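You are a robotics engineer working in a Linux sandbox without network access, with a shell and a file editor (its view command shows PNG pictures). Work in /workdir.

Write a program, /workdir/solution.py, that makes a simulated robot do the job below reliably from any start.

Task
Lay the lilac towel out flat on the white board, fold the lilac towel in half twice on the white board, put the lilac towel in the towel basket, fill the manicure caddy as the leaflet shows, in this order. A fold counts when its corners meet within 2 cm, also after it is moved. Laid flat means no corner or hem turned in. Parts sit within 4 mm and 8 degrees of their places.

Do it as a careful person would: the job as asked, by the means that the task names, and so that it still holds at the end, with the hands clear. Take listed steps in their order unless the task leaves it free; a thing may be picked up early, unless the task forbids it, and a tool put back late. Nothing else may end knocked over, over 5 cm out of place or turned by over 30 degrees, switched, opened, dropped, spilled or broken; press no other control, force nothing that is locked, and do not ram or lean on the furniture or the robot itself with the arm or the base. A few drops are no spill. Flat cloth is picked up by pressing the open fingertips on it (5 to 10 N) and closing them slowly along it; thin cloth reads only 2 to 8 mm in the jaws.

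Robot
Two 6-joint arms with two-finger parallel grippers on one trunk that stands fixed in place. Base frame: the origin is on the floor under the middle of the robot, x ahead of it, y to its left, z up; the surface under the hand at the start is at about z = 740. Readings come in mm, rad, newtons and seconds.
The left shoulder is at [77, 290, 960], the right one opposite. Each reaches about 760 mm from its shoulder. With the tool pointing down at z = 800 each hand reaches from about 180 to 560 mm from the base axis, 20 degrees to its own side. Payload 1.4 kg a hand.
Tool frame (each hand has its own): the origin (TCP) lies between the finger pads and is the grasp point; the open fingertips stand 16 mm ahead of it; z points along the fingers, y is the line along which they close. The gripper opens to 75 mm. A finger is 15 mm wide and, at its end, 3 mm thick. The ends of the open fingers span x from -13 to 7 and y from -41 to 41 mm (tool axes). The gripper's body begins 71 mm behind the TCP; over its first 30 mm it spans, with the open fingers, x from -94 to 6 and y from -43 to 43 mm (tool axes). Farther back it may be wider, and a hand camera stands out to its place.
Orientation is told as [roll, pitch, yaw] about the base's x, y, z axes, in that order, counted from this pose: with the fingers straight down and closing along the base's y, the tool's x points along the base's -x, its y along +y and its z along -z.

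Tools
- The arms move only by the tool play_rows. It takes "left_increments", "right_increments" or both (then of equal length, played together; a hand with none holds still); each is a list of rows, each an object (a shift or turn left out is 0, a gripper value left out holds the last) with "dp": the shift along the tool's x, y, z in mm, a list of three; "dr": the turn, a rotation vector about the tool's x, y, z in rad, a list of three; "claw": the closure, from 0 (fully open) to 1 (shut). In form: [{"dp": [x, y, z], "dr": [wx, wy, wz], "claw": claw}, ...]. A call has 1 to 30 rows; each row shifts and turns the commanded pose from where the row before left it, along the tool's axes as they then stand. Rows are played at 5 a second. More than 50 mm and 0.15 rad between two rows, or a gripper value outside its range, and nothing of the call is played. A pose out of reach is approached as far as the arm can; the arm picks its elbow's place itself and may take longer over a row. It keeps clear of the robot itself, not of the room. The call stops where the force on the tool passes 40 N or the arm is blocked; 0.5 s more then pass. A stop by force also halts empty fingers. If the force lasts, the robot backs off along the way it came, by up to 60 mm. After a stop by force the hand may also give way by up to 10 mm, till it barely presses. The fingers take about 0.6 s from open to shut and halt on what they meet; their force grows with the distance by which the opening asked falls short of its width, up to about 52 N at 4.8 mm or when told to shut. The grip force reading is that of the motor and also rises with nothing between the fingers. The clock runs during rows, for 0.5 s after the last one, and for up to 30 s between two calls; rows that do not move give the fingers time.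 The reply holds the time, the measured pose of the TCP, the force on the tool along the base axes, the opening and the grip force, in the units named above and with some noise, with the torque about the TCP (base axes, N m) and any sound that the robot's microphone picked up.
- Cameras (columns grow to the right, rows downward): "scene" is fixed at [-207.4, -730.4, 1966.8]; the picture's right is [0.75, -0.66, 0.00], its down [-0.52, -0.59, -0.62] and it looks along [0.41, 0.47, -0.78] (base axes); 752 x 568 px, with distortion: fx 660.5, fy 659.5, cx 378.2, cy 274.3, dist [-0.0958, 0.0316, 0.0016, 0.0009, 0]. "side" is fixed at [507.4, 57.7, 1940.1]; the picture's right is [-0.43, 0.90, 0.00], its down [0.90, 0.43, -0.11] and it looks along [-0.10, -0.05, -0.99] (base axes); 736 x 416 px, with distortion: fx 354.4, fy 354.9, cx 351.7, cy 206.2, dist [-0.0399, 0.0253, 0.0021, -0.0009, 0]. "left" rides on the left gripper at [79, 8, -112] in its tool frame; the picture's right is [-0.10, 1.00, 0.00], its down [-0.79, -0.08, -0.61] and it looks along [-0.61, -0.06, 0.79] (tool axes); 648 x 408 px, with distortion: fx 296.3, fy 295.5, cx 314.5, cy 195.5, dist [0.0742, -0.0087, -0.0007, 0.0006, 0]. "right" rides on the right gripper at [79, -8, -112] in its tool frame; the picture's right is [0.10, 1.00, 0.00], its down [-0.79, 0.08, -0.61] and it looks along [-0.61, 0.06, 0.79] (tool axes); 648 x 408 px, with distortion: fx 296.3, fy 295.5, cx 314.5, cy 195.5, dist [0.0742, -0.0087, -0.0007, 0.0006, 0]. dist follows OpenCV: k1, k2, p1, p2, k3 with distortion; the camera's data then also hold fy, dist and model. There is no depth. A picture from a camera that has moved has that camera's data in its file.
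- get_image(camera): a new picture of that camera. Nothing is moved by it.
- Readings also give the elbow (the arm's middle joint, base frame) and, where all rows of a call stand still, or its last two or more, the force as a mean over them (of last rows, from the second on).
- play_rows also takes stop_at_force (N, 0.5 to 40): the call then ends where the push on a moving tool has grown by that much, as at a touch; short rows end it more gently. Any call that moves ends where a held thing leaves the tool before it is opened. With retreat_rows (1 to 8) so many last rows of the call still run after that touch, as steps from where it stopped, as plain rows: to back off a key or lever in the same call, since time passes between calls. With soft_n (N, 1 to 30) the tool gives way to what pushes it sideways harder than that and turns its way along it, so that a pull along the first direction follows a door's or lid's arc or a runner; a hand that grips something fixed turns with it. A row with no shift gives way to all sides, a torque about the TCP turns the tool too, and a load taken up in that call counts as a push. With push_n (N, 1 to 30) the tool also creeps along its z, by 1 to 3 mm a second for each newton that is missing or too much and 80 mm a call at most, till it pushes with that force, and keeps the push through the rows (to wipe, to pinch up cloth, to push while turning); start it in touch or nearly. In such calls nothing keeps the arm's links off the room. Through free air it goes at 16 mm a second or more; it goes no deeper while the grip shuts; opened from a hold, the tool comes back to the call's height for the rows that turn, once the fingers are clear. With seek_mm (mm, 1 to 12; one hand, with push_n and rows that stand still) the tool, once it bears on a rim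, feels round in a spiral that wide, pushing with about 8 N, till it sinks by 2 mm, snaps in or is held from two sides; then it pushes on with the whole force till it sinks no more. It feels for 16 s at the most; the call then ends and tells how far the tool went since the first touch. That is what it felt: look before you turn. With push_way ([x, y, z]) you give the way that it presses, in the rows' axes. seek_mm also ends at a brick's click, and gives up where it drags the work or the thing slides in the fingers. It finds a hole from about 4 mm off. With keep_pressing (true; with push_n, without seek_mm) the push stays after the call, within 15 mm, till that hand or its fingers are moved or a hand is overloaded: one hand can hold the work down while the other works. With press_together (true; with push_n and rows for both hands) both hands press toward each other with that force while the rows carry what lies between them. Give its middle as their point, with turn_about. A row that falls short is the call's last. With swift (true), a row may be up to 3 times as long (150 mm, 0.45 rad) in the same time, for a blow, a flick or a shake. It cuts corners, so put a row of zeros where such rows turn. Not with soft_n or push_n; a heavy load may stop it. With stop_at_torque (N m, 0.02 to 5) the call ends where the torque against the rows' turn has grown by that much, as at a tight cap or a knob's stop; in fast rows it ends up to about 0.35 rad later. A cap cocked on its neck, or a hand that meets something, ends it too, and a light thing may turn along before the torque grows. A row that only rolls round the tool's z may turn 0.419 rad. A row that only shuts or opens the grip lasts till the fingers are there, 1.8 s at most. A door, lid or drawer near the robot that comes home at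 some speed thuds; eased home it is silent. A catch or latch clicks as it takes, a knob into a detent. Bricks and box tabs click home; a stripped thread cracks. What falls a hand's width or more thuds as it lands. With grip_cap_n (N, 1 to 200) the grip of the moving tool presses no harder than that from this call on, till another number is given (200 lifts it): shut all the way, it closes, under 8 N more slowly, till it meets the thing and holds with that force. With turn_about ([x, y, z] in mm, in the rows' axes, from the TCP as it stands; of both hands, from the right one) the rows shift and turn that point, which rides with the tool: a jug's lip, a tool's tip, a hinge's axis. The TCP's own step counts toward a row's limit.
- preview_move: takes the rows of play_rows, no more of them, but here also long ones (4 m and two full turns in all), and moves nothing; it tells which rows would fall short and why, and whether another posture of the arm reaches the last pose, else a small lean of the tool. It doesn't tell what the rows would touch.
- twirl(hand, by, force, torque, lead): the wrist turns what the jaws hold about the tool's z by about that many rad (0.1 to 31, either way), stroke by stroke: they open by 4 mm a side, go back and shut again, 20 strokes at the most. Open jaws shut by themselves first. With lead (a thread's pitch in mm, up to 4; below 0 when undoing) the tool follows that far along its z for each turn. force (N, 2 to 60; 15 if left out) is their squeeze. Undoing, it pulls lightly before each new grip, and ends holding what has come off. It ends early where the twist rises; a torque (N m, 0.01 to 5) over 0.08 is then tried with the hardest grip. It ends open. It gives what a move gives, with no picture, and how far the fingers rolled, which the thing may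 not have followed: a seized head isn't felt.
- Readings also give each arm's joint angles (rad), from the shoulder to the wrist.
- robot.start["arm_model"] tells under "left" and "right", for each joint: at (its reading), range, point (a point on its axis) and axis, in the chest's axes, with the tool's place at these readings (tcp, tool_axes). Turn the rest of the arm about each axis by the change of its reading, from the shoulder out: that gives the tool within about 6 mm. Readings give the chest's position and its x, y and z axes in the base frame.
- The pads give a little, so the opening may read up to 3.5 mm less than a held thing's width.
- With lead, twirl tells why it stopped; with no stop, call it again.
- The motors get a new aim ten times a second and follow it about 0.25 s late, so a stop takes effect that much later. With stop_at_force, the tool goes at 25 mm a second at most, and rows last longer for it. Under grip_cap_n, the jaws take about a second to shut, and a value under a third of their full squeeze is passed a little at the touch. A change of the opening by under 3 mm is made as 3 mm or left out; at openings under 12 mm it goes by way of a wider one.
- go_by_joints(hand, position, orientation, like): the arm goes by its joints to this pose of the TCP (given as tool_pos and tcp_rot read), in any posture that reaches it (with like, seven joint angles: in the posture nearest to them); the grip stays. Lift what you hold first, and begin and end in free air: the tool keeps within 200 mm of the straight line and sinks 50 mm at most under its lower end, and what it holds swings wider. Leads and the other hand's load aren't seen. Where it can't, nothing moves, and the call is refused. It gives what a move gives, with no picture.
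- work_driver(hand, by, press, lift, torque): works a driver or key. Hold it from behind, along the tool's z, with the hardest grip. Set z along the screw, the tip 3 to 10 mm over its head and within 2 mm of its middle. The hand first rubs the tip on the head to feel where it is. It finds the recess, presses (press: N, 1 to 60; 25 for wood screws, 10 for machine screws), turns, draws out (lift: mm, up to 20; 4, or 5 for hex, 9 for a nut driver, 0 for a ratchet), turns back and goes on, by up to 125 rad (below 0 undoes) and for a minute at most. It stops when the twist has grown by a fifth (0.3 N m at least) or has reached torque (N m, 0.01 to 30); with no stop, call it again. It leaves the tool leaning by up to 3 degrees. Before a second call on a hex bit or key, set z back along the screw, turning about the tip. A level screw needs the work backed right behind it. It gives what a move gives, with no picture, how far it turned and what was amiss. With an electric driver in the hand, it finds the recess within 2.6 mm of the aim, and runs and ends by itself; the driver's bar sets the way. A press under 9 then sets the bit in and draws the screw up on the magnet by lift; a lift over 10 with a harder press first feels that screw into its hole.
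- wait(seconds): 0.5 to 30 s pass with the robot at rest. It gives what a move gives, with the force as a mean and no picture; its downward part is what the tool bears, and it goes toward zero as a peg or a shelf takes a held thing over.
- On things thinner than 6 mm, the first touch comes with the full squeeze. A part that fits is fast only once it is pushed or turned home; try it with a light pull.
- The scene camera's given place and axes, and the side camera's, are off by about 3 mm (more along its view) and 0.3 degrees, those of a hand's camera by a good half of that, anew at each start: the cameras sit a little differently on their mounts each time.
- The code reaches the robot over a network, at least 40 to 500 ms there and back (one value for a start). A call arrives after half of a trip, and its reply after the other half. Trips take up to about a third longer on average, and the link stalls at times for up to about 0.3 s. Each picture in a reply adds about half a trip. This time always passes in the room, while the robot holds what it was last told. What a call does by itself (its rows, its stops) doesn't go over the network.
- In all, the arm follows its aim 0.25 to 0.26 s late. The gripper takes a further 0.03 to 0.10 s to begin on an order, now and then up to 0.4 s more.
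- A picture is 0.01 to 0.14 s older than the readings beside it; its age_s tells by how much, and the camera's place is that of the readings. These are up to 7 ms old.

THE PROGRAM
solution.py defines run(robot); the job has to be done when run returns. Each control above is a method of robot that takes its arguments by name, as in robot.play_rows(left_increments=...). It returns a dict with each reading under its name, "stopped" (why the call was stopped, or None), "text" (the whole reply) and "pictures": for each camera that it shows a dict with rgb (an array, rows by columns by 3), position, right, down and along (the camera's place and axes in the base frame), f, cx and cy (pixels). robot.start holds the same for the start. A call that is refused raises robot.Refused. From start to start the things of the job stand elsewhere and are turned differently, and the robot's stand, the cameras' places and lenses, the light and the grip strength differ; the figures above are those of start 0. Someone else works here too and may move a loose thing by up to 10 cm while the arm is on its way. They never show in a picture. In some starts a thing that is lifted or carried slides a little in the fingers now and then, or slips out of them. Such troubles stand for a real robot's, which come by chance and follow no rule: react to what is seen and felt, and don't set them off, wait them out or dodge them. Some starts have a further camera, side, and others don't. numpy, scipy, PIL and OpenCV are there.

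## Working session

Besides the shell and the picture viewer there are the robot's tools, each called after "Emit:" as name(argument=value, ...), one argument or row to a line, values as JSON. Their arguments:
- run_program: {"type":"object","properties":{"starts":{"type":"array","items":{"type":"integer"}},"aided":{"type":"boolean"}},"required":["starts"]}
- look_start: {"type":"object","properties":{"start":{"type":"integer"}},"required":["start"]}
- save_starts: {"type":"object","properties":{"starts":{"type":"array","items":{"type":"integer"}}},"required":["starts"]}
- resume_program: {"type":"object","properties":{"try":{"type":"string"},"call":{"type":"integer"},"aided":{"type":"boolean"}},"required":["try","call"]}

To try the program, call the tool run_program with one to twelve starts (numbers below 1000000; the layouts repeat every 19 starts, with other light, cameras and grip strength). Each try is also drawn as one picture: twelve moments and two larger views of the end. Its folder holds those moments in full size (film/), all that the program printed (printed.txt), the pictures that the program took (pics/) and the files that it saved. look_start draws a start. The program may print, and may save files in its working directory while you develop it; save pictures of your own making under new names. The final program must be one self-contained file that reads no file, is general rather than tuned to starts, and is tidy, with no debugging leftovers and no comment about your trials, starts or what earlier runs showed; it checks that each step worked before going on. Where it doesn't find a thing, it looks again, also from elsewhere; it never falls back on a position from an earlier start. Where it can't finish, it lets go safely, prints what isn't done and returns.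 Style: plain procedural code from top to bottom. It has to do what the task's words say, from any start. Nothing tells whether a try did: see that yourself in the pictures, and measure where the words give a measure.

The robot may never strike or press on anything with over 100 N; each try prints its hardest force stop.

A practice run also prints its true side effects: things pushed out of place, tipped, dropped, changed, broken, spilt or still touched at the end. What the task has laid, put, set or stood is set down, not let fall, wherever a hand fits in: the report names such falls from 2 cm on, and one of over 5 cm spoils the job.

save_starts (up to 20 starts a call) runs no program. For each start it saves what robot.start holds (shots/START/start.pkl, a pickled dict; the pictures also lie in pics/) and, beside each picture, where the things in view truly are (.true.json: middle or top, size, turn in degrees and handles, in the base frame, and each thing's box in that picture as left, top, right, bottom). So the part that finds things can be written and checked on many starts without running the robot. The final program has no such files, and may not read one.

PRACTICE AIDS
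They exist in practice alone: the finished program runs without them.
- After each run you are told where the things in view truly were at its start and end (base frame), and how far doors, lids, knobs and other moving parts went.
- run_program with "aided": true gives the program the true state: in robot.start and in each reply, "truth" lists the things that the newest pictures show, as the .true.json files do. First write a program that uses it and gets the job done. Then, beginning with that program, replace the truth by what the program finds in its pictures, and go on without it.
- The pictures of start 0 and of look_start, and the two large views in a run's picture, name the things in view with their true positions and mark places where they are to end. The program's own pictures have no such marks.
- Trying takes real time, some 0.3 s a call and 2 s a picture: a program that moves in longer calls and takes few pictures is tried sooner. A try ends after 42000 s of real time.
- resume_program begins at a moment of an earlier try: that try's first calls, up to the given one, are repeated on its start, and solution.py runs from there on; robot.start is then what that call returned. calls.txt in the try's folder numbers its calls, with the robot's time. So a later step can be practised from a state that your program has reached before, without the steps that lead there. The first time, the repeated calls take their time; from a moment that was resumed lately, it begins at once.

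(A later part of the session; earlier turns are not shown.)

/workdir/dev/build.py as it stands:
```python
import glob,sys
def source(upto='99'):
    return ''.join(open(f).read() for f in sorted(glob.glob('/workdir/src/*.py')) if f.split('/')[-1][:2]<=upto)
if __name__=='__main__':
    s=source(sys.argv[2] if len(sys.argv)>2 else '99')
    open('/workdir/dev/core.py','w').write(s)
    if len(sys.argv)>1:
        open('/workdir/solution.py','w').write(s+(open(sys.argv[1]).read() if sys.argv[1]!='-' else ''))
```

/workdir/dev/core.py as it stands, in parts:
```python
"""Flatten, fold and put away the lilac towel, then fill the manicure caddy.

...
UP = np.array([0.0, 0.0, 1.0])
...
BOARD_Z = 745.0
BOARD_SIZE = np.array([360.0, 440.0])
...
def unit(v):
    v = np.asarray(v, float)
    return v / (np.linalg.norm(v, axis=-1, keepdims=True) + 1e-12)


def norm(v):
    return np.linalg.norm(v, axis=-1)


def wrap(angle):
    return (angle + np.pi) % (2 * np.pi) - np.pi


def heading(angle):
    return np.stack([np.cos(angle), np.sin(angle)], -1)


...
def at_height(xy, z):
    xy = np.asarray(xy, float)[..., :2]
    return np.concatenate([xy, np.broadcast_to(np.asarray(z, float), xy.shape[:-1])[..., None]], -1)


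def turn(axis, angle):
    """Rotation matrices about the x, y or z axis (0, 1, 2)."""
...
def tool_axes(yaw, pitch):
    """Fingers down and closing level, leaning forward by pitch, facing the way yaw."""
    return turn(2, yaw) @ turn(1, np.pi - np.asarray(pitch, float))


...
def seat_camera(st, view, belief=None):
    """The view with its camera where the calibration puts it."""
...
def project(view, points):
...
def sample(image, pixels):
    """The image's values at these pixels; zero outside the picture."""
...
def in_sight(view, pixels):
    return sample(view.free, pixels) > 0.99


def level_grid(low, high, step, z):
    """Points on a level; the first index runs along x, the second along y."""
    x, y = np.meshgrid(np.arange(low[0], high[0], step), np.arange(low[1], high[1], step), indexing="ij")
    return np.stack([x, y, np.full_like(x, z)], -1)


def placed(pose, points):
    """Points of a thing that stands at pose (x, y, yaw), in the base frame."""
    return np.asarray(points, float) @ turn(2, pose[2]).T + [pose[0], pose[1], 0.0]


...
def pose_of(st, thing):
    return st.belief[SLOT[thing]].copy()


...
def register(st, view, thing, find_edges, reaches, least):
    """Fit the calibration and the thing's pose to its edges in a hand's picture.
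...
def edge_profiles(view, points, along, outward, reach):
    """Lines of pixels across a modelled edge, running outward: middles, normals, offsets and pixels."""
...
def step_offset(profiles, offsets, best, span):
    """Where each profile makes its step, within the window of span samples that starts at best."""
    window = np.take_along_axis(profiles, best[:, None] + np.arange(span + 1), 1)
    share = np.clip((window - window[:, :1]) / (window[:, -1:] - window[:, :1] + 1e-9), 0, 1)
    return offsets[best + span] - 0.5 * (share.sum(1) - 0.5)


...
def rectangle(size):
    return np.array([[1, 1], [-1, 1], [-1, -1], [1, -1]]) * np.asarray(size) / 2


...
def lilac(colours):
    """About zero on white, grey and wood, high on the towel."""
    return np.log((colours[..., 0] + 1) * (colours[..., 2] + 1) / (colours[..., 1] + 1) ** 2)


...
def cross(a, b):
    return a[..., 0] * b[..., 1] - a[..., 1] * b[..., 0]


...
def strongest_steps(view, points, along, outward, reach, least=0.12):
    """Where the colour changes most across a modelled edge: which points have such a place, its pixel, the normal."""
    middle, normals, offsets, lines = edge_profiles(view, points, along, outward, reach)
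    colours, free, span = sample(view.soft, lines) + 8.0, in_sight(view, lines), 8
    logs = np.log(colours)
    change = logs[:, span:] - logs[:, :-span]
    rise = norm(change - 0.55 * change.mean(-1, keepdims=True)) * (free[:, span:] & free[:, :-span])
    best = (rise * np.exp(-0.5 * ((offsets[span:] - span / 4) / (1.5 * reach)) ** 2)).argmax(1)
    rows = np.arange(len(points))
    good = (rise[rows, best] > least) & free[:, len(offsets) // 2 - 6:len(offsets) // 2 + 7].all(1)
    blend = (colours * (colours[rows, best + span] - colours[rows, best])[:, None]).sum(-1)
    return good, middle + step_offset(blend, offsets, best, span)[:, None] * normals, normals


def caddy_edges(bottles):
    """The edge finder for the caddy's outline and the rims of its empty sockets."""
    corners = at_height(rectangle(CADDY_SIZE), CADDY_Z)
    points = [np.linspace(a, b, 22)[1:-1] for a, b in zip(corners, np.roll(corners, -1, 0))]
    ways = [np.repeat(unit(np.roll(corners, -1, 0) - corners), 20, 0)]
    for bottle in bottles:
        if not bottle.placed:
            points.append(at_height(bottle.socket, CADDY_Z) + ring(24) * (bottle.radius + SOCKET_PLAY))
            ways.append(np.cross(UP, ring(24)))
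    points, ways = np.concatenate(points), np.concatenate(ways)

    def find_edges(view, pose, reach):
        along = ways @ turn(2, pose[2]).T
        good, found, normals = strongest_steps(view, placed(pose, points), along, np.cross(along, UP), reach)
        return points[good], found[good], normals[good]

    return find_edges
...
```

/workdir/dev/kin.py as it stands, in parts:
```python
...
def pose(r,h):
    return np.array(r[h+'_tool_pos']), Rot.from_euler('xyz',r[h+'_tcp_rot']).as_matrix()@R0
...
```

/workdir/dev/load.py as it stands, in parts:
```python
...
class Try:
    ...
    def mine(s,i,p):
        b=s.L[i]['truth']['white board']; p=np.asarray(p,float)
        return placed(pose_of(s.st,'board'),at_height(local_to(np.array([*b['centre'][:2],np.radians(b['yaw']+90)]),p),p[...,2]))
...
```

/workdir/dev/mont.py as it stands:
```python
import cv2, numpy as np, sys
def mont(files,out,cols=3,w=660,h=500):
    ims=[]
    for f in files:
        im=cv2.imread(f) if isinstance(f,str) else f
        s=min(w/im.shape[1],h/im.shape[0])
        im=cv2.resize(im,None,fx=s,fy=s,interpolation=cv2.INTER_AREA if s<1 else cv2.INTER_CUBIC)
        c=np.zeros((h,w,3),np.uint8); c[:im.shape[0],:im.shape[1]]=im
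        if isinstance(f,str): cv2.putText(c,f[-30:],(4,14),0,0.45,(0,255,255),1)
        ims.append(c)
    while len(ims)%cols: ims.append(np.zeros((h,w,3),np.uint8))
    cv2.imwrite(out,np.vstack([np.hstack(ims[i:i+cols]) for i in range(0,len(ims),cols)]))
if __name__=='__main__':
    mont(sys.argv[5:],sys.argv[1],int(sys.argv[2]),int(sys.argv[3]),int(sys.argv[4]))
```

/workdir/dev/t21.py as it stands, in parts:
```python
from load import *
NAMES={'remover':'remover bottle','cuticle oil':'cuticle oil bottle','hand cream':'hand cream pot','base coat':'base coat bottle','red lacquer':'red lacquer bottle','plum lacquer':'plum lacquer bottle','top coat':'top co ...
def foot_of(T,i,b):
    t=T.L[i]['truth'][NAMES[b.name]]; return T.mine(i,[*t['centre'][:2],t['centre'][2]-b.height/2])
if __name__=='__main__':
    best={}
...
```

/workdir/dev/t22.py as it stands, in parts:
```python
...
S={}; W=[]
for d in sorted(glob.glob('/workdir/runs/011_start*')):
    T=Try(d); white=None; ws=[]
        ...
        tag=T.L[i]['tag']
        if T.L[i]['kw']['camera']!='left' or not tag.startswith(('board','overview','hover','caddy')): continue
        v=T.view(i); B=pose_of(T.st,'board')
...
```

```bash
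cd /workdir; cat > src/70_caddy.py <<'E'
# ---------------------------------------------------------------- seeing the caddy and the bottles

CADDY_SIZE = np.array([184.0, 112.0])
CADDY_Z, SOCKET_Z, SOCKET_PLAY = 766.0, 748.0, 1.2
STANDING_Z = 743.0

# Logarithms of red over green, of blue over green and of brightness, against the white board; then their spreads.
TINTS = {"pink": (0.42, 0.13, -0.65, 0.09, 0.09, 0.35), "yellow": (0.25, -0.9, -0.95, 0.08, 0.25, 0.4),
         "green": (-0.1, -0.17, -0.8, 0.09, 0.08, 0.4), "white": (0.04, -0.01, -0.3, 0.05, 0.06, 0.4),
         "red": (0.9, -0.05, -1.3, 0.25, 0.15, 0.4), "plum": (0.36, 0.27, -1.35, 0.12, 0.16, 0.4),
         "blue": (-0.28, 0.14, -0.85, 0.13, 0.08, 0.45), "black": (0.08, -0.06, -1.5, 0.09, 0.11, 0.3),
         "gold": (0.11, -0.41, -0.45, 0.05, 0.06, 0.35), "wood": (0.17, -0.24, -0.5, 0.04, 0.06, 0.35),
         "brown": (0.28, -0.21, -0.9, 0.06, 0.08, 0.35)}


def kind(name, tint, cap_tint, socket, radius, shoulder, neck, cap, height):
    """A bottle: its body has radius up to the shoulder, its cap has the radius cap from the neck up."""
    return SimpleNamespace(name=name, tint=tint, cap_tint=cap_tint, socket=np.array(socket, float), radius=radius,
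                           shoulder=shoulder, neck=neck, cap=cap, height=height, foot=None, placed=False,
                           tiers=((radius, 0, neck - 2), (cap, neck, height)))


def leaflet_order():
    lacquer = (13.5, 35, 40, 7.7, 72)
    return [kind("remover", "pink", "white", (-60, 26), 20.0, 62, 68, 11.0, 90),
            kind("cuticle oil", "yellow", "black", (0, 26), 16.0, 46, 52, 8.6, 82),
            kind("hand cream", "green", "gold", (60, 26), 23.0, 35, 39, 23.0, 54),
            kind("base coat", "white", "white", (-69, -26), *lacquer),
            kind("red lacquer", "red", "black", (-23, -26), *lacquer),
            kind("plum lacquer", "plum", "gold", (23, -26), *lacquer),
            kind("top coat", "blue", "white", (69, -26), *lacquer)]


def ring(count):
    return at_height(heading(np.arange(count) * 2 * np.pi / count), 0.0)


def note_white(st, views):
    """The board's colour in these views, to judge the other colours by."""
    points = placed(pose_of(st, "board"), level_grid(15 - BOARD_SIZE / 2, BOARD_SIZE / 2 - 10, 10, BOARD_Z))
    colours = np.concatenate([sample(view.soft, project(view, points))[in_sight(view, project(view, points))] for view in views])
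    if len(colours) > 60:
        st.white = np.median(colours, 0)


def tints(st, view):
    """For each tint, how likely each pixel is to have it."""
    logs = np.log(view.soft / st.white).astype(np.float32)
    looks = np.stack([logs[..., 0] - logs[..., 1], logs[..., 2] - logs[..., 1], logs.mean(-1)], -1)
    likes = {name: (1 + (((looks - tint[:3]) / tint[3:]) ** 2).sum(-1) / 5) ** -4 for name, tint in TINTS.items()}
    total = sum(likes.values()) + 0.002
    return {name: (like / total).astype(np.float32) for name, like in likes.items()}


def mean_seen(views, layers, points_for):
    """The mean of the views' layers over the points (last but one axis) that each view has in sight."""
    total, count = 0.0, 0.0
    for view, layer in zip(views, layers):
        pixels = project(view, points_for(view))
        values = sample(np.stack([layer * view.free, view.free], -1), pixels)
        total, count = total + values[..., 0].sum(-1), count + values[..., 1].sum(-1)
    return total / (count + 0.2 * pixels.shape[-2])


def bottle_likeness(views, tinted, bottle, feet):
    """How well the colours agree with this bottle standing at each of these places."""
    def about(spots):
        def points_for(view):
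            toward = unit((view.place - feet) * [1, 1, 0])[..., None, :]
            return feet[..., None, :] + spots[:, :1] * toward + spots[:, 1:2] * np.cross(UP, toward) + spots[:, 2:] * UP
        return points_for

    def layers(tint):
        return [layer[tint] for layer in tinted]

    size = [bottle.radius, bottle.radius, bottle.shoulder]
    body = np.array([[x, y, z] for x, y in ((0.9, 0), (0.3, 0.7), (0.3, -0.7)) for z in (0.15, 0.5, 0.95)]) * size
    beside = np.array([[0, 1.5, 0.6], [0, -1.5, 0.6], [1.6, 0, 0]]) * size
    cap = np.r_[ring(3) * 0.5 * bottle.cap + bottle.height * UP, [[bottle.cap, 0, (bottle.neck + bottle.height) / 2]]]
    own = mean_seen(views, layers(bottle.tint), about(body)) - 0.8 * mean_seen(views, layers(bottle.tint), about(beside))
    return np.sqrt(np.maximum(own, 0) * (0.1 + mean_seen(views, layers(bottle.cap_tint), about(cap))))


def socket_likeness(views, tinted, bottle, places):
    layers = [layer[bottle.tint] + 0.5 * layer["black"] for layer in tinted]
    inside, around = [mean_seen(views, layers, lambda view: at_height(places, CADDY_Z)[..., None, :] + ring(6) * radius)
                      for radius in (0.6 * bottle.radius, bottle.radius + 7)]
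    return inside - around


def hide_bottle(view, bottle, foot, axis=UP):
    across = unit(np.cross([0, 1.0, 0], axis))
    circle = ring(16) @ np.array([across, np.cross(axis, across), axis])
    for radius, low, top in bottle.tiers:
        points = np.concatenate([foot + circle * (radius + 2) + z * axis for z in (low - 1, top + 2)])
        if ((points - view.place) @ view.axes[:, 2]).min() > 20:
            cv2.fillConvexPoly(view.free, cv2.convexHull(np.int32(project(view, points))), 0)


def without(view, bottles):
    """The view with these standing bottles left out."""
    view = SimpleNamespace(**{**vars(view), "free": view.free.copy()})
    for bottle in bottles:
        if bottle.foot is not None:
            hide_bottle(view, bottle, bottle.foot)
    return view


def strongest_steps(view, points, along, outward, reach):
    """Where the colour changes most across a modelled edge: which points have such a place, its pixel, the normal."""
    middle, normals, offsets, lines = edge_profiles(view, points, along, outward, reach)
    colours, free, span = sample(view.soft, lines) + 8.0, in_sight(view, lines), 8
    logs = np.log(colours)
    change = logs[:, span:] - logs[:, :-span]
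    rise = norm(change - 0.55 * change.mean(-1, keepdims=True)) * (free[:, span:] & free[:, :-span])
    best = (rise * np.exp(-0.5 * ((offsets[span:] - span / 4) / (1.5 * reach)) ** 2)).argmax(1)
    rows, centre = np.arange(len(points)), len(offsets) // 2
    seen = free[:, centre - 5:centre + 6].all(1)
    blend = (colours * (colours[rows, best + span] - colours[rows, best])[:, None]).sum(-1)
    return seen, seen & (rise[rows, best] > 0.07), middle + step_offset(blend, offsets, best, span)[:, None] * normals, normals


def caddy_edges(bottles):
    """The edge finder for the caddy's outline and the rims of its empty sockets."""
    corners = at_height(rectangle(CADDY_SIZE), CADDY_Z)
    points = [np.linspace(a, b, 26)[1:-1] for a, b in zip(corners, np.roll(corners, -1, 0))]
    ways = [np.repeat(unit(np.roll(corners, -1, 0) - corners), 24, 0)]
    for bottle in bottles:
        if not bottle.placed:
            points.append(at_height(bottle.socket, CADDY_Z) + ring(24) * (bottle.radius + SOCKET_PLAY))
            ways.append(np.cross(UP, ring(24)))
    points, ways = np.concatenate(points), np.concatenate(ways)

    def find_edges(view, pose, reach):
        along = ways @ turn(2, pose[2]).T
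        _, good, found, normals = strongest_steps(view, placed(pose, points), along, np.cross(along, UP), reach)
        return points[good], found[good], normals[good]

    return find_edges


def bottle_outline(view, bottle, foot, axis):
    """Points on the edges of a bottle that face a view, with the edges' ways and their outward sides."""
    eye = view.place - foot
    toward = unit(eye - (eye @ axis) * axis)
    side, edges = np.cross(axis, toward), []
    for radius, low, top in ((bottle.radius, 4, bottle.shoulder - 2), (bottle.cap, bottle.neck + 3, bottle.height - 3)):
        share = radius / max(eye @ toward, 1e-3)
        for sense in (-1, 1) if share < 0.7 else ():
            outward = share * toward + sense * np.sqrt(1 - share ** 2) * side
            edges += [(foot + radius * outward + z * axis, axis, outward) for z in np.linspace(low, top, 8)]
    for radius, z, facing in ((bottle.radius - 0.3, 1.0, 1), (bottle.cap, bottle.neck, 1), (bottle.cap - 0.4, bottle.height - 0.6, -1)):
        for outward in ring(24) @ np.array([toward, side, axis]):
            if facing * (outward @ eye - radius) > 0.15 * norm(eye):
                edges.append((foot + radius * outward + z * axis, np.cross(axis, outward), outward - facing * axis))
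    return [np.array(column) for column in zip(*edges)] if edges else [np.zeros((0, 3))] * 3


def fit_bottle(views, bottle, foot, axis, freedoms, reaches=(8, 4, 2.5)):
    """Fit a bottle's foot and axis to its edges. freedoms: rows of a likely shift of the foot and of the axis.

    Returns the foot, the axis, and the share of the edges in sight that were found where they should be.
    """
    amounts, start = np.zeros(len(freedoms)), np.r_[foot, axis]
    for reach in reaches:
        foot, axis = (start + amounts @ freedoms).reshape(2, 3)
        misses, slopes, looked = [np.zeros(0)], [np.zeros((0, len(freedoms)))], 0
        for view in views:
            points, along, outward = bottle_outline(view, bottle, foot, unit(axis))
            if len(points):
                seen, good, found, normals = strongest_steps(view, points, along, outward, reach)
                now, heights = project(view, points), (points - foot) @ axis
                moved = project(view, points + 0.01 * (freedoms[:, None, :3] + heights[:, None] * freedoms[:, None, 3:]))
                misses.append(((found - now) * normals).sum(-1)[good])
                slopes.append(((moved - now) * normals).sum(-1).T[good] / 0.01)
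                looked += seen.sum()
        miss, slope, change = np.concatenate(misses), np.concatenate(slopes), np.zeros(len(freedoms))
        for scale in (reach, reach / 2, reach / 4, reach / 6):
            weight = 1 / (1 + ((miss - slope @ change) / max(scale, 0.8)) ** 2) ** 2
            change = np.linalg.solve(np.eye(len(freedoms)) + slope.T @ (slope * weight[:, None]), slope.T @ (weight * miss) - amounts)
        amounts += change
    foot, axis = (start + amounts @ freedoms).reshape(2, 3)
    return foot, unit(axis), (np.abs(miss - slope @ change) < 1.3).sum() / max(looked, 20)


def find_bottle(st, views, tinted, bottle, grid):
    """Where on the grid this bottle stands, and how sure that is."""
    others = [other for other in st.bottles if other is not bottle and other.foot is not None]
    like, best = bottle_likeness(views, tinted, bottle, grid), (0.0, None)
    for other in others:
        like[norm((grid - other.foot)[..., :2]) < other.radius + bottle.radius - 6] = 0
    clear = [without(view, [other for other in others if norm(other.foot - view.place) < norm(grid.reshape(-1, 3)[like.argmax()] - view.place)])
             for view in views]
    for _ in range(3):
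        cell = np.unravel_index(like.argmax(), like.shape)
        foot, _, fit = fit_bottle(clear, bottle, grid[cell], UP, np.diag([6.0, 6.0, 2.0, 0, 0, 0])[:3], (5, 3, 2.5))
        best = max(best, (like[cell] * fit, foot), key=lambda item: item[0])
        like[norm(grid - grid[cell]) < 20] = 0
    return best


def find_caddy(st, views, tinted, grid, yaws):
    """The caddy's pose by its empty sockets and the bottles that stand in the others, and how sure that is."""
    step, best = grid[1, 0, 0] - grid[0, 0, 0], (0.0, None)
    likes = [bottle_likeness(views, tinted, bottle, at_height(grid, SOCKET_Z)) if bottle.placed
             else socket_likeness(views, tinted, bottle, grid) for bottle in st.bottles]
    for yaw in yaws:
        total = sum(ndimage.shift(like, -placed([0, 0, yaw], at_height(bottle.socket, 0))[:2] / step, order=1)
                    for like, bottle in zip(likes, st.bottles)) / len(likes)
        cell = np.unravel_index(total.argmax(), total.shape)
        best = max(best, (total[cell], np.r_[grid[cell][:2], yaw]), key=lambda item: item[0])
    return best
E
python3 dev/build.py; cd dev; cat > t23.py <<'E'
from load import *
from t21 import *
import time
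for d in sorted(glob.glob('/workdir/runs/011_start*')):
    T=Try(d); st=T.st; I=[i for i in T.shots if T.L[i]['kw']['camera']=='left' and T.L[i]['tag']=='overview']
    V=[T.view(i) for i in I]; t0=time.time(); st.white=np.array([220,205,185.]); note_white(st,V); st.bottles=leaflet_order(); B=pose_of(st,'board')
    tinted=[tints(st,v) for v in V]; grid=level_grid((150,B[1]+130),(780,B[1]+700),4.0,STANDING_Z); s='%2d'%T.k
    for b in sorted(st.bottles,key=lambda b:b.tint=='white'):
        sure,b.foot=find_bottle(st,V,tinted,b,grid); s+=' | %.2f %s'%(sure,(b.foot-foot_of(T,I[-1],b)).round().astype(int).tolist() if b.foot is not None else None)
    sure,C=find_caddy(st,[without(v,st.bottles) for v in V],tinted,grid,np.radians(np.arange(0,360,3))); c=T.L[I[-1]]['truth']['manicure caddy']
    print(s.replace(', ',','),'| caddy %.2f'%sure,(C[:2]-T.mine(I[-1],c['centre'])[:2]).round(),round(np.degrees(wrap(C[2]-np.radians(c['yaw'])))),'%.1fs'%(time.time()-t0))
E
python3 t23.py
```

```text
 0 | 0.71 [-1,-1,1] | 0.65 [-2,-2,2] | 0.48 [-1,-1,1] | 0.51 [-2,-3,2] | 0.66 [-2,-2,1] | 0.70 [-3,-1,3] | 0.65 [-2,-1,1] | caddy 0.62 [-3. -0.] 2 2.3s
 1 | 0.58 [0,1,0] | 0.41 [1,1,0] | 0.28 [0,1,-1] | 0.39 [1,3,-1] | 0.60 [0,2,0] | 0.47 [0,2,0] | 0.21 [411,-56,-1] | caddy 0.71 [-3.  2.] 1 2.4s
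10 | 0.53 [4,1,1] | 0.56 [5,2,1] | 0.37 [4,0,1] | 0.43 [4,2,2] | 0.53 [3,2,2] | 0.64 [5,1,2] | 0.20 [463,20,3] | caddy 0.59 [2. 2.] -2 2.4s
12 | 0.74 [-2,0,0] | 0.59 [-2,-1,2] | 0.47 [-3,0,0] | 0.68 [-3,0,1] | 0.55 [-3,0,1] | 0.69 [-2,-1,2] | 0.65 [-2,-1,2] | caddy 0.58 [-4.  1.] -1 2.3s
14 | 0.82 [-2,0,0] | 0.68 [-3,1,1] | 0.43 [-2,1,0] | 0.65 [-3,-1,1] | 0.61 [-2,0,0] | 0.80 [-3,1,1] | 0.60 [-3,0,0] | caddy 0.68 [-3.  2.] -2 2.4s
16 | 0.78 [-3,1,1] | 0.49 [-4,0,2] | 0.45 [-3,0,1] | 0.42 [-4,0,1] | 0.46 [-4,-1,2] | 0.76 [-3,0,2] | 0.65 [-3,0,2] | caddy 0.68 [-5.  1.] 1 2.3s
17 | 0.72 [2,0,1] | 0.45 [2,0,2] | 0.46 [3,0,2] | 0.45 [2,0,2] | 0.36 [2,0,2] | 0.48 [2,0,2] | 0.49 [2,0,3] | caddy 0.59 [ 1. -1.] 1 2.2s
 2 | 0.71 [0,0,0] | 0.59 [-1,0,2] | 0.49 [0,1,1] | 0.41 [0,0,0] | 0.59 [0,0,1] | 0.81 [0,1,1] | 0.58 [0,0,1] | caddy 0.60 [-2. -1.] 1 2.3s
 3 | 0.66 [0,0,0] | 0.53 [-1,0,0] | 0.39 [0,0,1] | 0.47 [0,0,0] | 0.45 [0,1,0] | 0.67 [0,0,1] | 0.24 [382,9,-1] | caddy 0.53 [-3. -1.] -1 2.9s
 4 | 0.66 [4,0,1] | 0.40 [4,0,0] | 0.42 [3,0,1] | 0.37 [4,1,2] | 0.29 [3,2,-3] | 0.64 [3,1,0] | 0.27 [385,193,-1] | caddy 0.66 [ 4. -3.] 1 2.7s
 8 | 0.84 [0,0,0] | 0.61 [0,1,1] | 0.53 [0,0,1] | 0.46 [0,0,0] | 0.61 [-1,0,1] | 0.78 [-1,1,1] | 0.69 [-1,0,1] | caddy 0.55 [-4.  2.] 1 2.5s
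 9 | 0.72 [-1,0,1] | 0.34 [-1,1,1] | 0.43 [0,0,1] | 0.29 [-1,-1,3] | 0.46 [-1,0,2] | 0.56 [-1,0,1] | 0.21 [437,-121,4] | caddy 0.59 [-3.  2.] 0 2.2s
```

```bash
cd /workdir/dev; cat > t24.py <<'E'
from load import *
from t21 import *
ims=[]
for k in (1,10,3,9):
    T=Try('/workdir/runs/011_start%d'%k); st=T.st; I=[i for i in T.shots if T.L[i]['kw']['camera']=='left' and T.L[i]['tag']=='overview']
    V=[T.view(i) for i in I]; st.white=np.array([220,205,185.]); note_white(st,V); st.bottles=leaflet_order(); B=pose_of(st,'board')
    tinted=[tints(st,v) for v in V]; b=st.bottles[6]; f=foot_of(T,I[-1],b); grid=level_grid(f[:2]-12,f[:2]+12,4.0,STANDING_Z)
    print(k,st.white,bottle_likeness(V,tinted,b,grid).max().round(2),fit_bottle(V,b,f,UP,np.diag([6.0,6,2,0,0,0])[:3],(5,3,2.5))[2])
    pal=np.array([[255,130,200],[255,230,0],[0,200,0],[255,255,255],[255,0,0],[130,0,160],[0,130,255],[0,0,0],[190,170,60],[120,120,120],[90,50,30]])
    v=V[0]; ims+=[v.rgb[...,::-1],(np.stack(list(tinted[0].values()),-1)@pal)[...,::-1].astype(np.uint8)]
mont(ims,'/workdir/v/m1.png',4,486,306)
E
python3 t24.py
```

```text
1 [225.  208.5 198.2] 0.67 0.6835443037974683
10 [202.8 185.1 180. ] 0.63 0.9447852760736196
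3 [256.6 252.5 228.2] 0.81 0.8057142857142857
9 [206.3 180.2 155. ] 0.66 0.8924050632911392
```

View /workdir/v/m1.png

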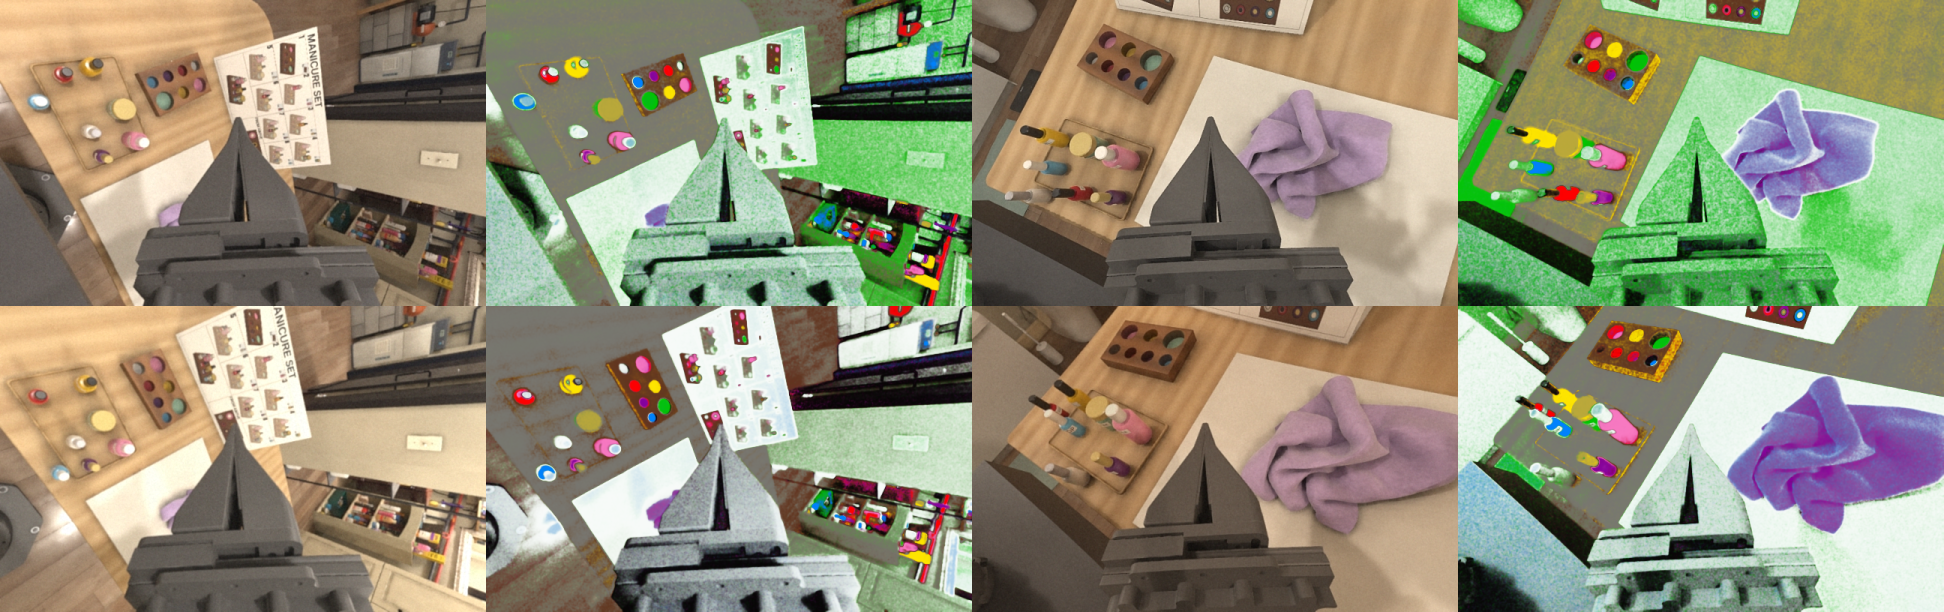

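```bash
cd /workdir; python3 - <<'E'
s=open('src/70_caddy.py').read()
s=s.replace("""    if len(colours) > 60:
""","""    colours = colours[lilac(colours) < 0.05]
    if len(colours) > 60:
""")
s=s.replace("return total / (count + 0.2 * pixels.shape[-2])","return total / (count + 0.15 * len(views) * pixels.shape[-2])")
s=s.replace("about(body)) - 0.8 * mean_seen","about(body)) - mean_seen")
open('src/70_caddy.py','w').write(s)
E
python3 dev/build.py; cd dev; python3 t23.py | sed -E 's/\[[-0-9]{1,2},[-0-9]{1,2},[-0-9]{1,2}\]//g'; cat > t25.py <<'E'
from load import *
from t21 import *
def freedoms_in_hand(R,axis,height,slide=3.0,pivot=0.04):
    y=R[:,1]; f=np.cross(y,axis); z=np.zeros(3)
    return np.array([np.r_[f*slide,z],np.r_[axis*slide,z],np.r_[y*1.0,z],np.r_[-f*height,f]*pivot,np.r_[-y*height,y]*0.012])
if __name__=='__main__':
  rows=[]; ims=[]; regs=[]
  for d in sorted(glob.glob('/workdir/runs/011_start*')):
    T=Try(d); st=T.st; st.bottles=leaflet_order(); st.white=np.array([220,205,185.]); note_white(st,[T.view(i) for i in T.shots[:2]]); held=None
    for i in T.shots:
        tag=T.L[i]['tag']; w=tag.split(' ')[0]
        if w not in('hover','gripped','over','near','seated'): continue
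        n=[b.name for b in st.bottles].index(tag[len(w)+1:]); b=st.bottles[n]; v=T.view(i)
        for m,o in enumerate(st.bottles): o.placed=m<n; o.foot=placed(pose_of(st,'caddy'),at_height(o.socket,SOCKET_Z)) if m<n else foot_of(T,i,o)
        others=[o for o in st.bottles if o is not b]
        if w=='hover':
            f0=b.foot; b.foot=None; grid=level_grid(f0[:2]-24,f0[:2]+25,3.0,STANDING_Z); sure,f=find_bottle(st,[v],[tints(st,v)],b,grid); b.foot=f0
            rows.append(('hover',T.k,i,n,sure,*(f-f0 if f is not None else [99]*3),0)); stand=f if f is not None else f0
        if w=='gripped': held=((stand-v.tool)@v.tool_axes,UP@v.tool_axes)
        if w in('over','near','seated'):
            t=T.L[i]['truth'][NAMES[b.name]]; c=T.L[i]['truth']['manicure caddy']
            if t['tilt']>3 or (T.k==4): continue
            f0,a0=v.tool+v.tool_axes@held[0],v.tool_axes@held[1]
            v1=without(v,others); hide_bottle(v1,b,f0,a0); C0=pose_of(st,'caddy'); v2=register(st,v1,'caddy',caddy_edges(st.bottles),(9,5,3),30); regs.append((w,n,v2 is not None))
            if v2 is None:
                if w=='near' and len(ims)<12:
                    im=np.ascontiguousarray((v.rgb[...,::-1]*(0.6+0.4*v1.free[...,None])).astype(np.uint8)); pts,found,nr=caddy_edges(st.bottles)(v1,C0,5)
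                    for p in np.int32(project(v1,placed(C0,pts))): im[p[1],p[0]]=(0,255,0)
                    for p in np.int32(found): im[p[1],p[0]]=(255,255,0)
                    cv2.putText(im,'%d %d'%(T.k,i),(120,14),0,0.5,(0,255,255)); ims.append(im[:280,100:540])
                continue
            v=seat_camera(st,v); f0,a0=v.tool+v.tool_axes@held[0],v.tool_axes@held[1]
            vb=without(v,[o for o in others if norm(o.foot-v.place)<norm(f0*[1,1,0]+SOCKET_Z*UP-v.place)])
            f,a,fit=fit_bottle([vb],b,f0,a0,freedoms_in_hand(v.tool_axes,a0,b.height-9))
            hole=placed(pose_of(st,'caddy'),at_height(b.socket,CADDY_Z)); th=placed([*c['centre'][:2],np.radians(c['yaw'])],at_height(b.socket,CADDY_Z))
            fr=np.array([np.cross(v.tool_axes[:,1],UP),v.tool_axes[:,1],UP]); tr=np.array(t['centre'])-th
            if w!='seated':
                rows.append((w,T.k,i,n,fit,*(fr@(f+a*b.height/2-hole-tr)),np.degrees(np.arccos(a[2]))-t['tilt'])); rows.append((w+'0',T.k,i,n,fit,*(fr@(f0+a0*b.height/2-hole-tr)),np.degrees(np.arccos(a0[2]))-t['tilt']))
  for w in('hover','over0','over','near0','near'):
    a=np.array([r[3:] for r in rows if r[0]==w]); print(w,len(a),'sure',np.percentile(a[:,1],[0,5,25,50]).round(2).tolist(),'med',np.median(a[:,2:],0),'p80',np.percentile(abs(a[:,2:]),80,axis=0),'max',abs(a[:,2:]).max(0))
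    if w in('hover','near'):
        for n in range(7): b=a[a[:,0]==n]; print('    ',n,len(b),np.percentile(b[:,1],[0,50]).round(2).tolist(),np.median(b[:,2:],0),abs(b[:,2:]).max(0))
  for w in('over','near','seated'): print(w,[round(np.mean([r[2] for r in regs if r[:2]==(w,n)]),2).item() for n in range(7)])
  mont(ims,'/workdir/v/m1.png',3,660,420)
E
python3 t25.py
```

```text
 0 | 0.67  | 0.62  | 0.42  | 0.49  | 0.59  | 0.66  | 0.62  | caddy 0.57 [-3. -0.] 2 3.0s
 1 | 0.52  | 0.43  | 0.25  | 0.40  | 0.55  | 0.44  | 0.41  | caddy 0.64 [-3.  2.] 1 2.2s
10 | 0.61  | 0.62  | 0.32  | 0.46  | 0.48  | 0.74  | 0.21 [463,21,3] | caddy 0.58 [2. 2.] 1 2.6s
12 | 0.69  | 0.56  | 0.43  | 0.65  | 0.52  | 0.65  | 0.61  | caddy 0.54 [-4.  1.] -1 2.8s
14 | 0.76  | 0.65  | 0.39  | 0.62  | 0.55  | 0.75  | 0.58  | caddy 0.62 [-3.  2.] -2 2.2s
16 | 0.72  | 0.45  | 0.41  | 0.39  | 0.43  | 0.71  | 0.60  | caddy 0.63 [-5.  1.] 1 2.4s
17 | 0.67  | 0.42  | 0.43  | 0.43  | 0.34  | 0.45  | 0.46  | caddy 0.55 [ 1. -1.] 1 2.2s
 2 | 0.66  | 0.56  | 0.44  | 0.40  | 0.53  | 0.76  | 0.56  | caddy 0.54 [-2. -1.] 1 2.5s
 3 | 0.62  | 0.50  | 0.35  | 0.43  | 0.41  | 0.63  | 0.53  | caddy 0.48 [-3. -1.] -1 2.4s
 4 | 0.62  | 0.38  | 0.39  | 0.35  | 0.27  | 0.59  | 0.46  | caddy 0.61 [ 4. -3.] 1 2.2s
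 8 | 0.78  | 0.57  | 0.48  | 0.43  | 0.57  | 0.72  | 0.63  | caddy 0.50 [-4.  2.] 1 2.1s
 9 | 0.67  | 0.33  | 0.39  | 0.28  | 0.43  | 0.54  | 0.26  | caddy 0.55 [-3. -2.] 0 2.1s
hover 146 sure [0.0, 0.04, 0.48, 0.63] med [-0.9  0.1 -0.2  0. ] p80 [4.6 3.4 1.6 0. ] max [99. 99. 99.  0.]
     0 24 [0.0, 0.76] [0.6 0.1 0.3 0. ] [99. 99. 99.  0.]
     1 22 [0.01, 0.62] [-0.2  2.1 -1.1  0. ] [25.5 16.4  2.   0. ]
     2 20 [0.0, 0.45] [-1.4  0.5 -0.9  0. ] [99. 99. 99.  0.]
     3 20 [0.0, 0.63] [-0.7 -0.3  1.1  0. ] [99. 99. 99.  0.]
     4 20 [0.02, 0.63] [-2.2  0.6 -1.   0. ] [20.5 13.1  2.7  0. ]
     5 20 [0.31, 0.5] [-0.9 -0.1 -0.3  0. ] [5.8 2.4 2.8 0. ]
     6 20 [0.0, 0.76] [-2.3  1.5  1.2  0. ] [99. 99. 99.  0.]
over0 41 sure [0.2, 0.27, 0.8, 0.91] med [-0.5  0.2 -0.4 -0.1] p80 [2.  2.7 1.9 0.6] max [20.7  9.9 18.1  1.3]
over 41 sure [0.2, 0.27, 0.8, 0.91] med [-0.2  0.   0.3 -0.1] p80 [1.3 1.  1.  0.9] max [22.8  6.6 17.9  2. ]
near0 85 sure [0.15, 0.3, 0.82, 0.91] med [-0.6  0.  -0.4 -0.1] p80 [3.3 2.8 1.7 0.6] max [25.1  9.8  3.4  1.4]
near 85 sure [0.15, 0.3, 0.82, 0.91] med [-0.4  0.   0.4  0.4] p80 [1.4 1.  1.4 1.1] max [23.3  7.2  4.1  5.1]
     0 14 [0.35, 0.93] [-1.2 -0.1  0.7 -0.5] [13.3  1.6  2.1  3.6]
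     1 15 [0.18, 0.93] [-0.   0.   0.4  0.5] [21.4  5.3  2.6  3.5]
     2 14 [0.5, 0.86] [-0.4  0.   0.2  1.3] [14.4  2.2  3.7  5.1]
     3 14 [0.15, 0.92] [-0.3  0.1  1.2  0.2] [23.3  7.2  3.7  4.7]
     4 14 [0.34, 0.89] [-0.1 -0.  -0.2  0.6] [6.7 3.7 4.1 3.1]
     5 9 [0.77, 0.86] [-0.7  0.   0.2  0.4] [1.1 0.5 1.5 0.9]
     6 5 [0.29, 1.0] [-0.6  0.1  1.  -0.6] [1.8 5.8 1.3 1. ]
over [0.67, 1.0, 0.71, 0.75, 0.83, 0.88, 0.62]
near [0.93, 1.0, 1.0, 1.0, 1.0, 0.64, 0.36]
seated [1.0, 1.0, 1.0, 1.0, 1.0, 0.7, 0.2]
```

```bash
cd /workdir/dev; cp ../v/m1.png ../v/m2.png; cat > t26.py <<'E'
from load import *
from t21 import *
ims=[]
for d in sorted(glob.glob('/workdir/runs/011_start*')):
    T=Try(d); st=T.st; st.bottles=leaflet_order(); st.white=np.array([220,205,185.]); note_white(st,[T.view(i) for i in T.shots[:2]]); last=None
    for i in T.shots:
        tag=T.L[i]['tag']; w=tag.split(' ')[0]
        if w!='hover': continue
        n=[b.name for b in st.bottles].index(tag[len(w)+1:]); b=st.bottles[n]; v=T.view(i); second=last==tag; last=tag
        for m,o in enumerate(st.bottles): o.placed=m<n; o.foot=placed(pose_of(st,'caddy'),at_height(o.socket,SOCKET_Z)) if m<n else foot_of(T,i,o)
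        f0=b.foot; b.foot=None; grid=level_grid(f0[:2]-24,f0[:2]+25,3.0,STANDING_Z); sure,f=find_bottle(st,[v],[tints(st,v)],b,grid); b.foot=f0
        if sure<0.25 or norm(f-f0)>8:
            print(T.k,i,n,second,round(sure,2),None if f is None else f-f0,end=' | ')
            im=np.ascontiguousarray(v.rgb[...,::-1]); 
            for p in np.int32(project(v,bottle_outline(v,b,f0,UP)[0])): cv2.circle(im,tuple(p),0,(0,255,0))
            cv2.putText(im,'%d %d %d'%(T.k,i,second),(175,14),0,0.5,(0,255,255)); ims.append(im[:240,170:470])
mont(ims[:24],'/workdir/v/m1.png',6,300,240)
E
python3 t26.py
```

```text
10 113 3 True 0.09 [24.5  1.1  2.9] | 12 89 2 False 0.09 [-1.7 -1.  -0.5] | 12 218 6 False 0.0 None | 14 65 2 False 0.25 [-7.   1.  -0.7] | 16 51 1 False 0.06 [ 15.1 -16.4  -1.1] | 16 76 2 False 0.0 None | 16 78 2 True 0.23 [-11.1   0.8  -1.2] | 2 70 2 True 0.25 [ 2.1  5.8 -1.4] | 2 120 4 True 0.22 [-7.1 -2.2 -2.5] | 3 21 0 False 0.14 [19.  -3.6 -0.5] | 3 49 1 False 0.05 [25.5  2.2 -1.5] | 3 51 1 True 0.23 [-22.7  -3.4  -1.2] | 3 83 2 False 0.0 None | 3 85 2 True 0.15 [-9.9 -2.4  0.7] | 8 21 0 False 0.0 None | 8 44 1 False 0.01 [23.7 15.9 -1.1] | 8 69 2 True 0.17 [-9.4 -6.4 -1.5] | 8 89 3 False 0.0 None | 8 91 3 True 0.49 [-2.7 -8.   3.3] | 8 114 4 False 0.02 [20.5 13.1 -0.6] | 9 128 3 True 0.03 [ 13.  -11.7   2.7] | 
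```

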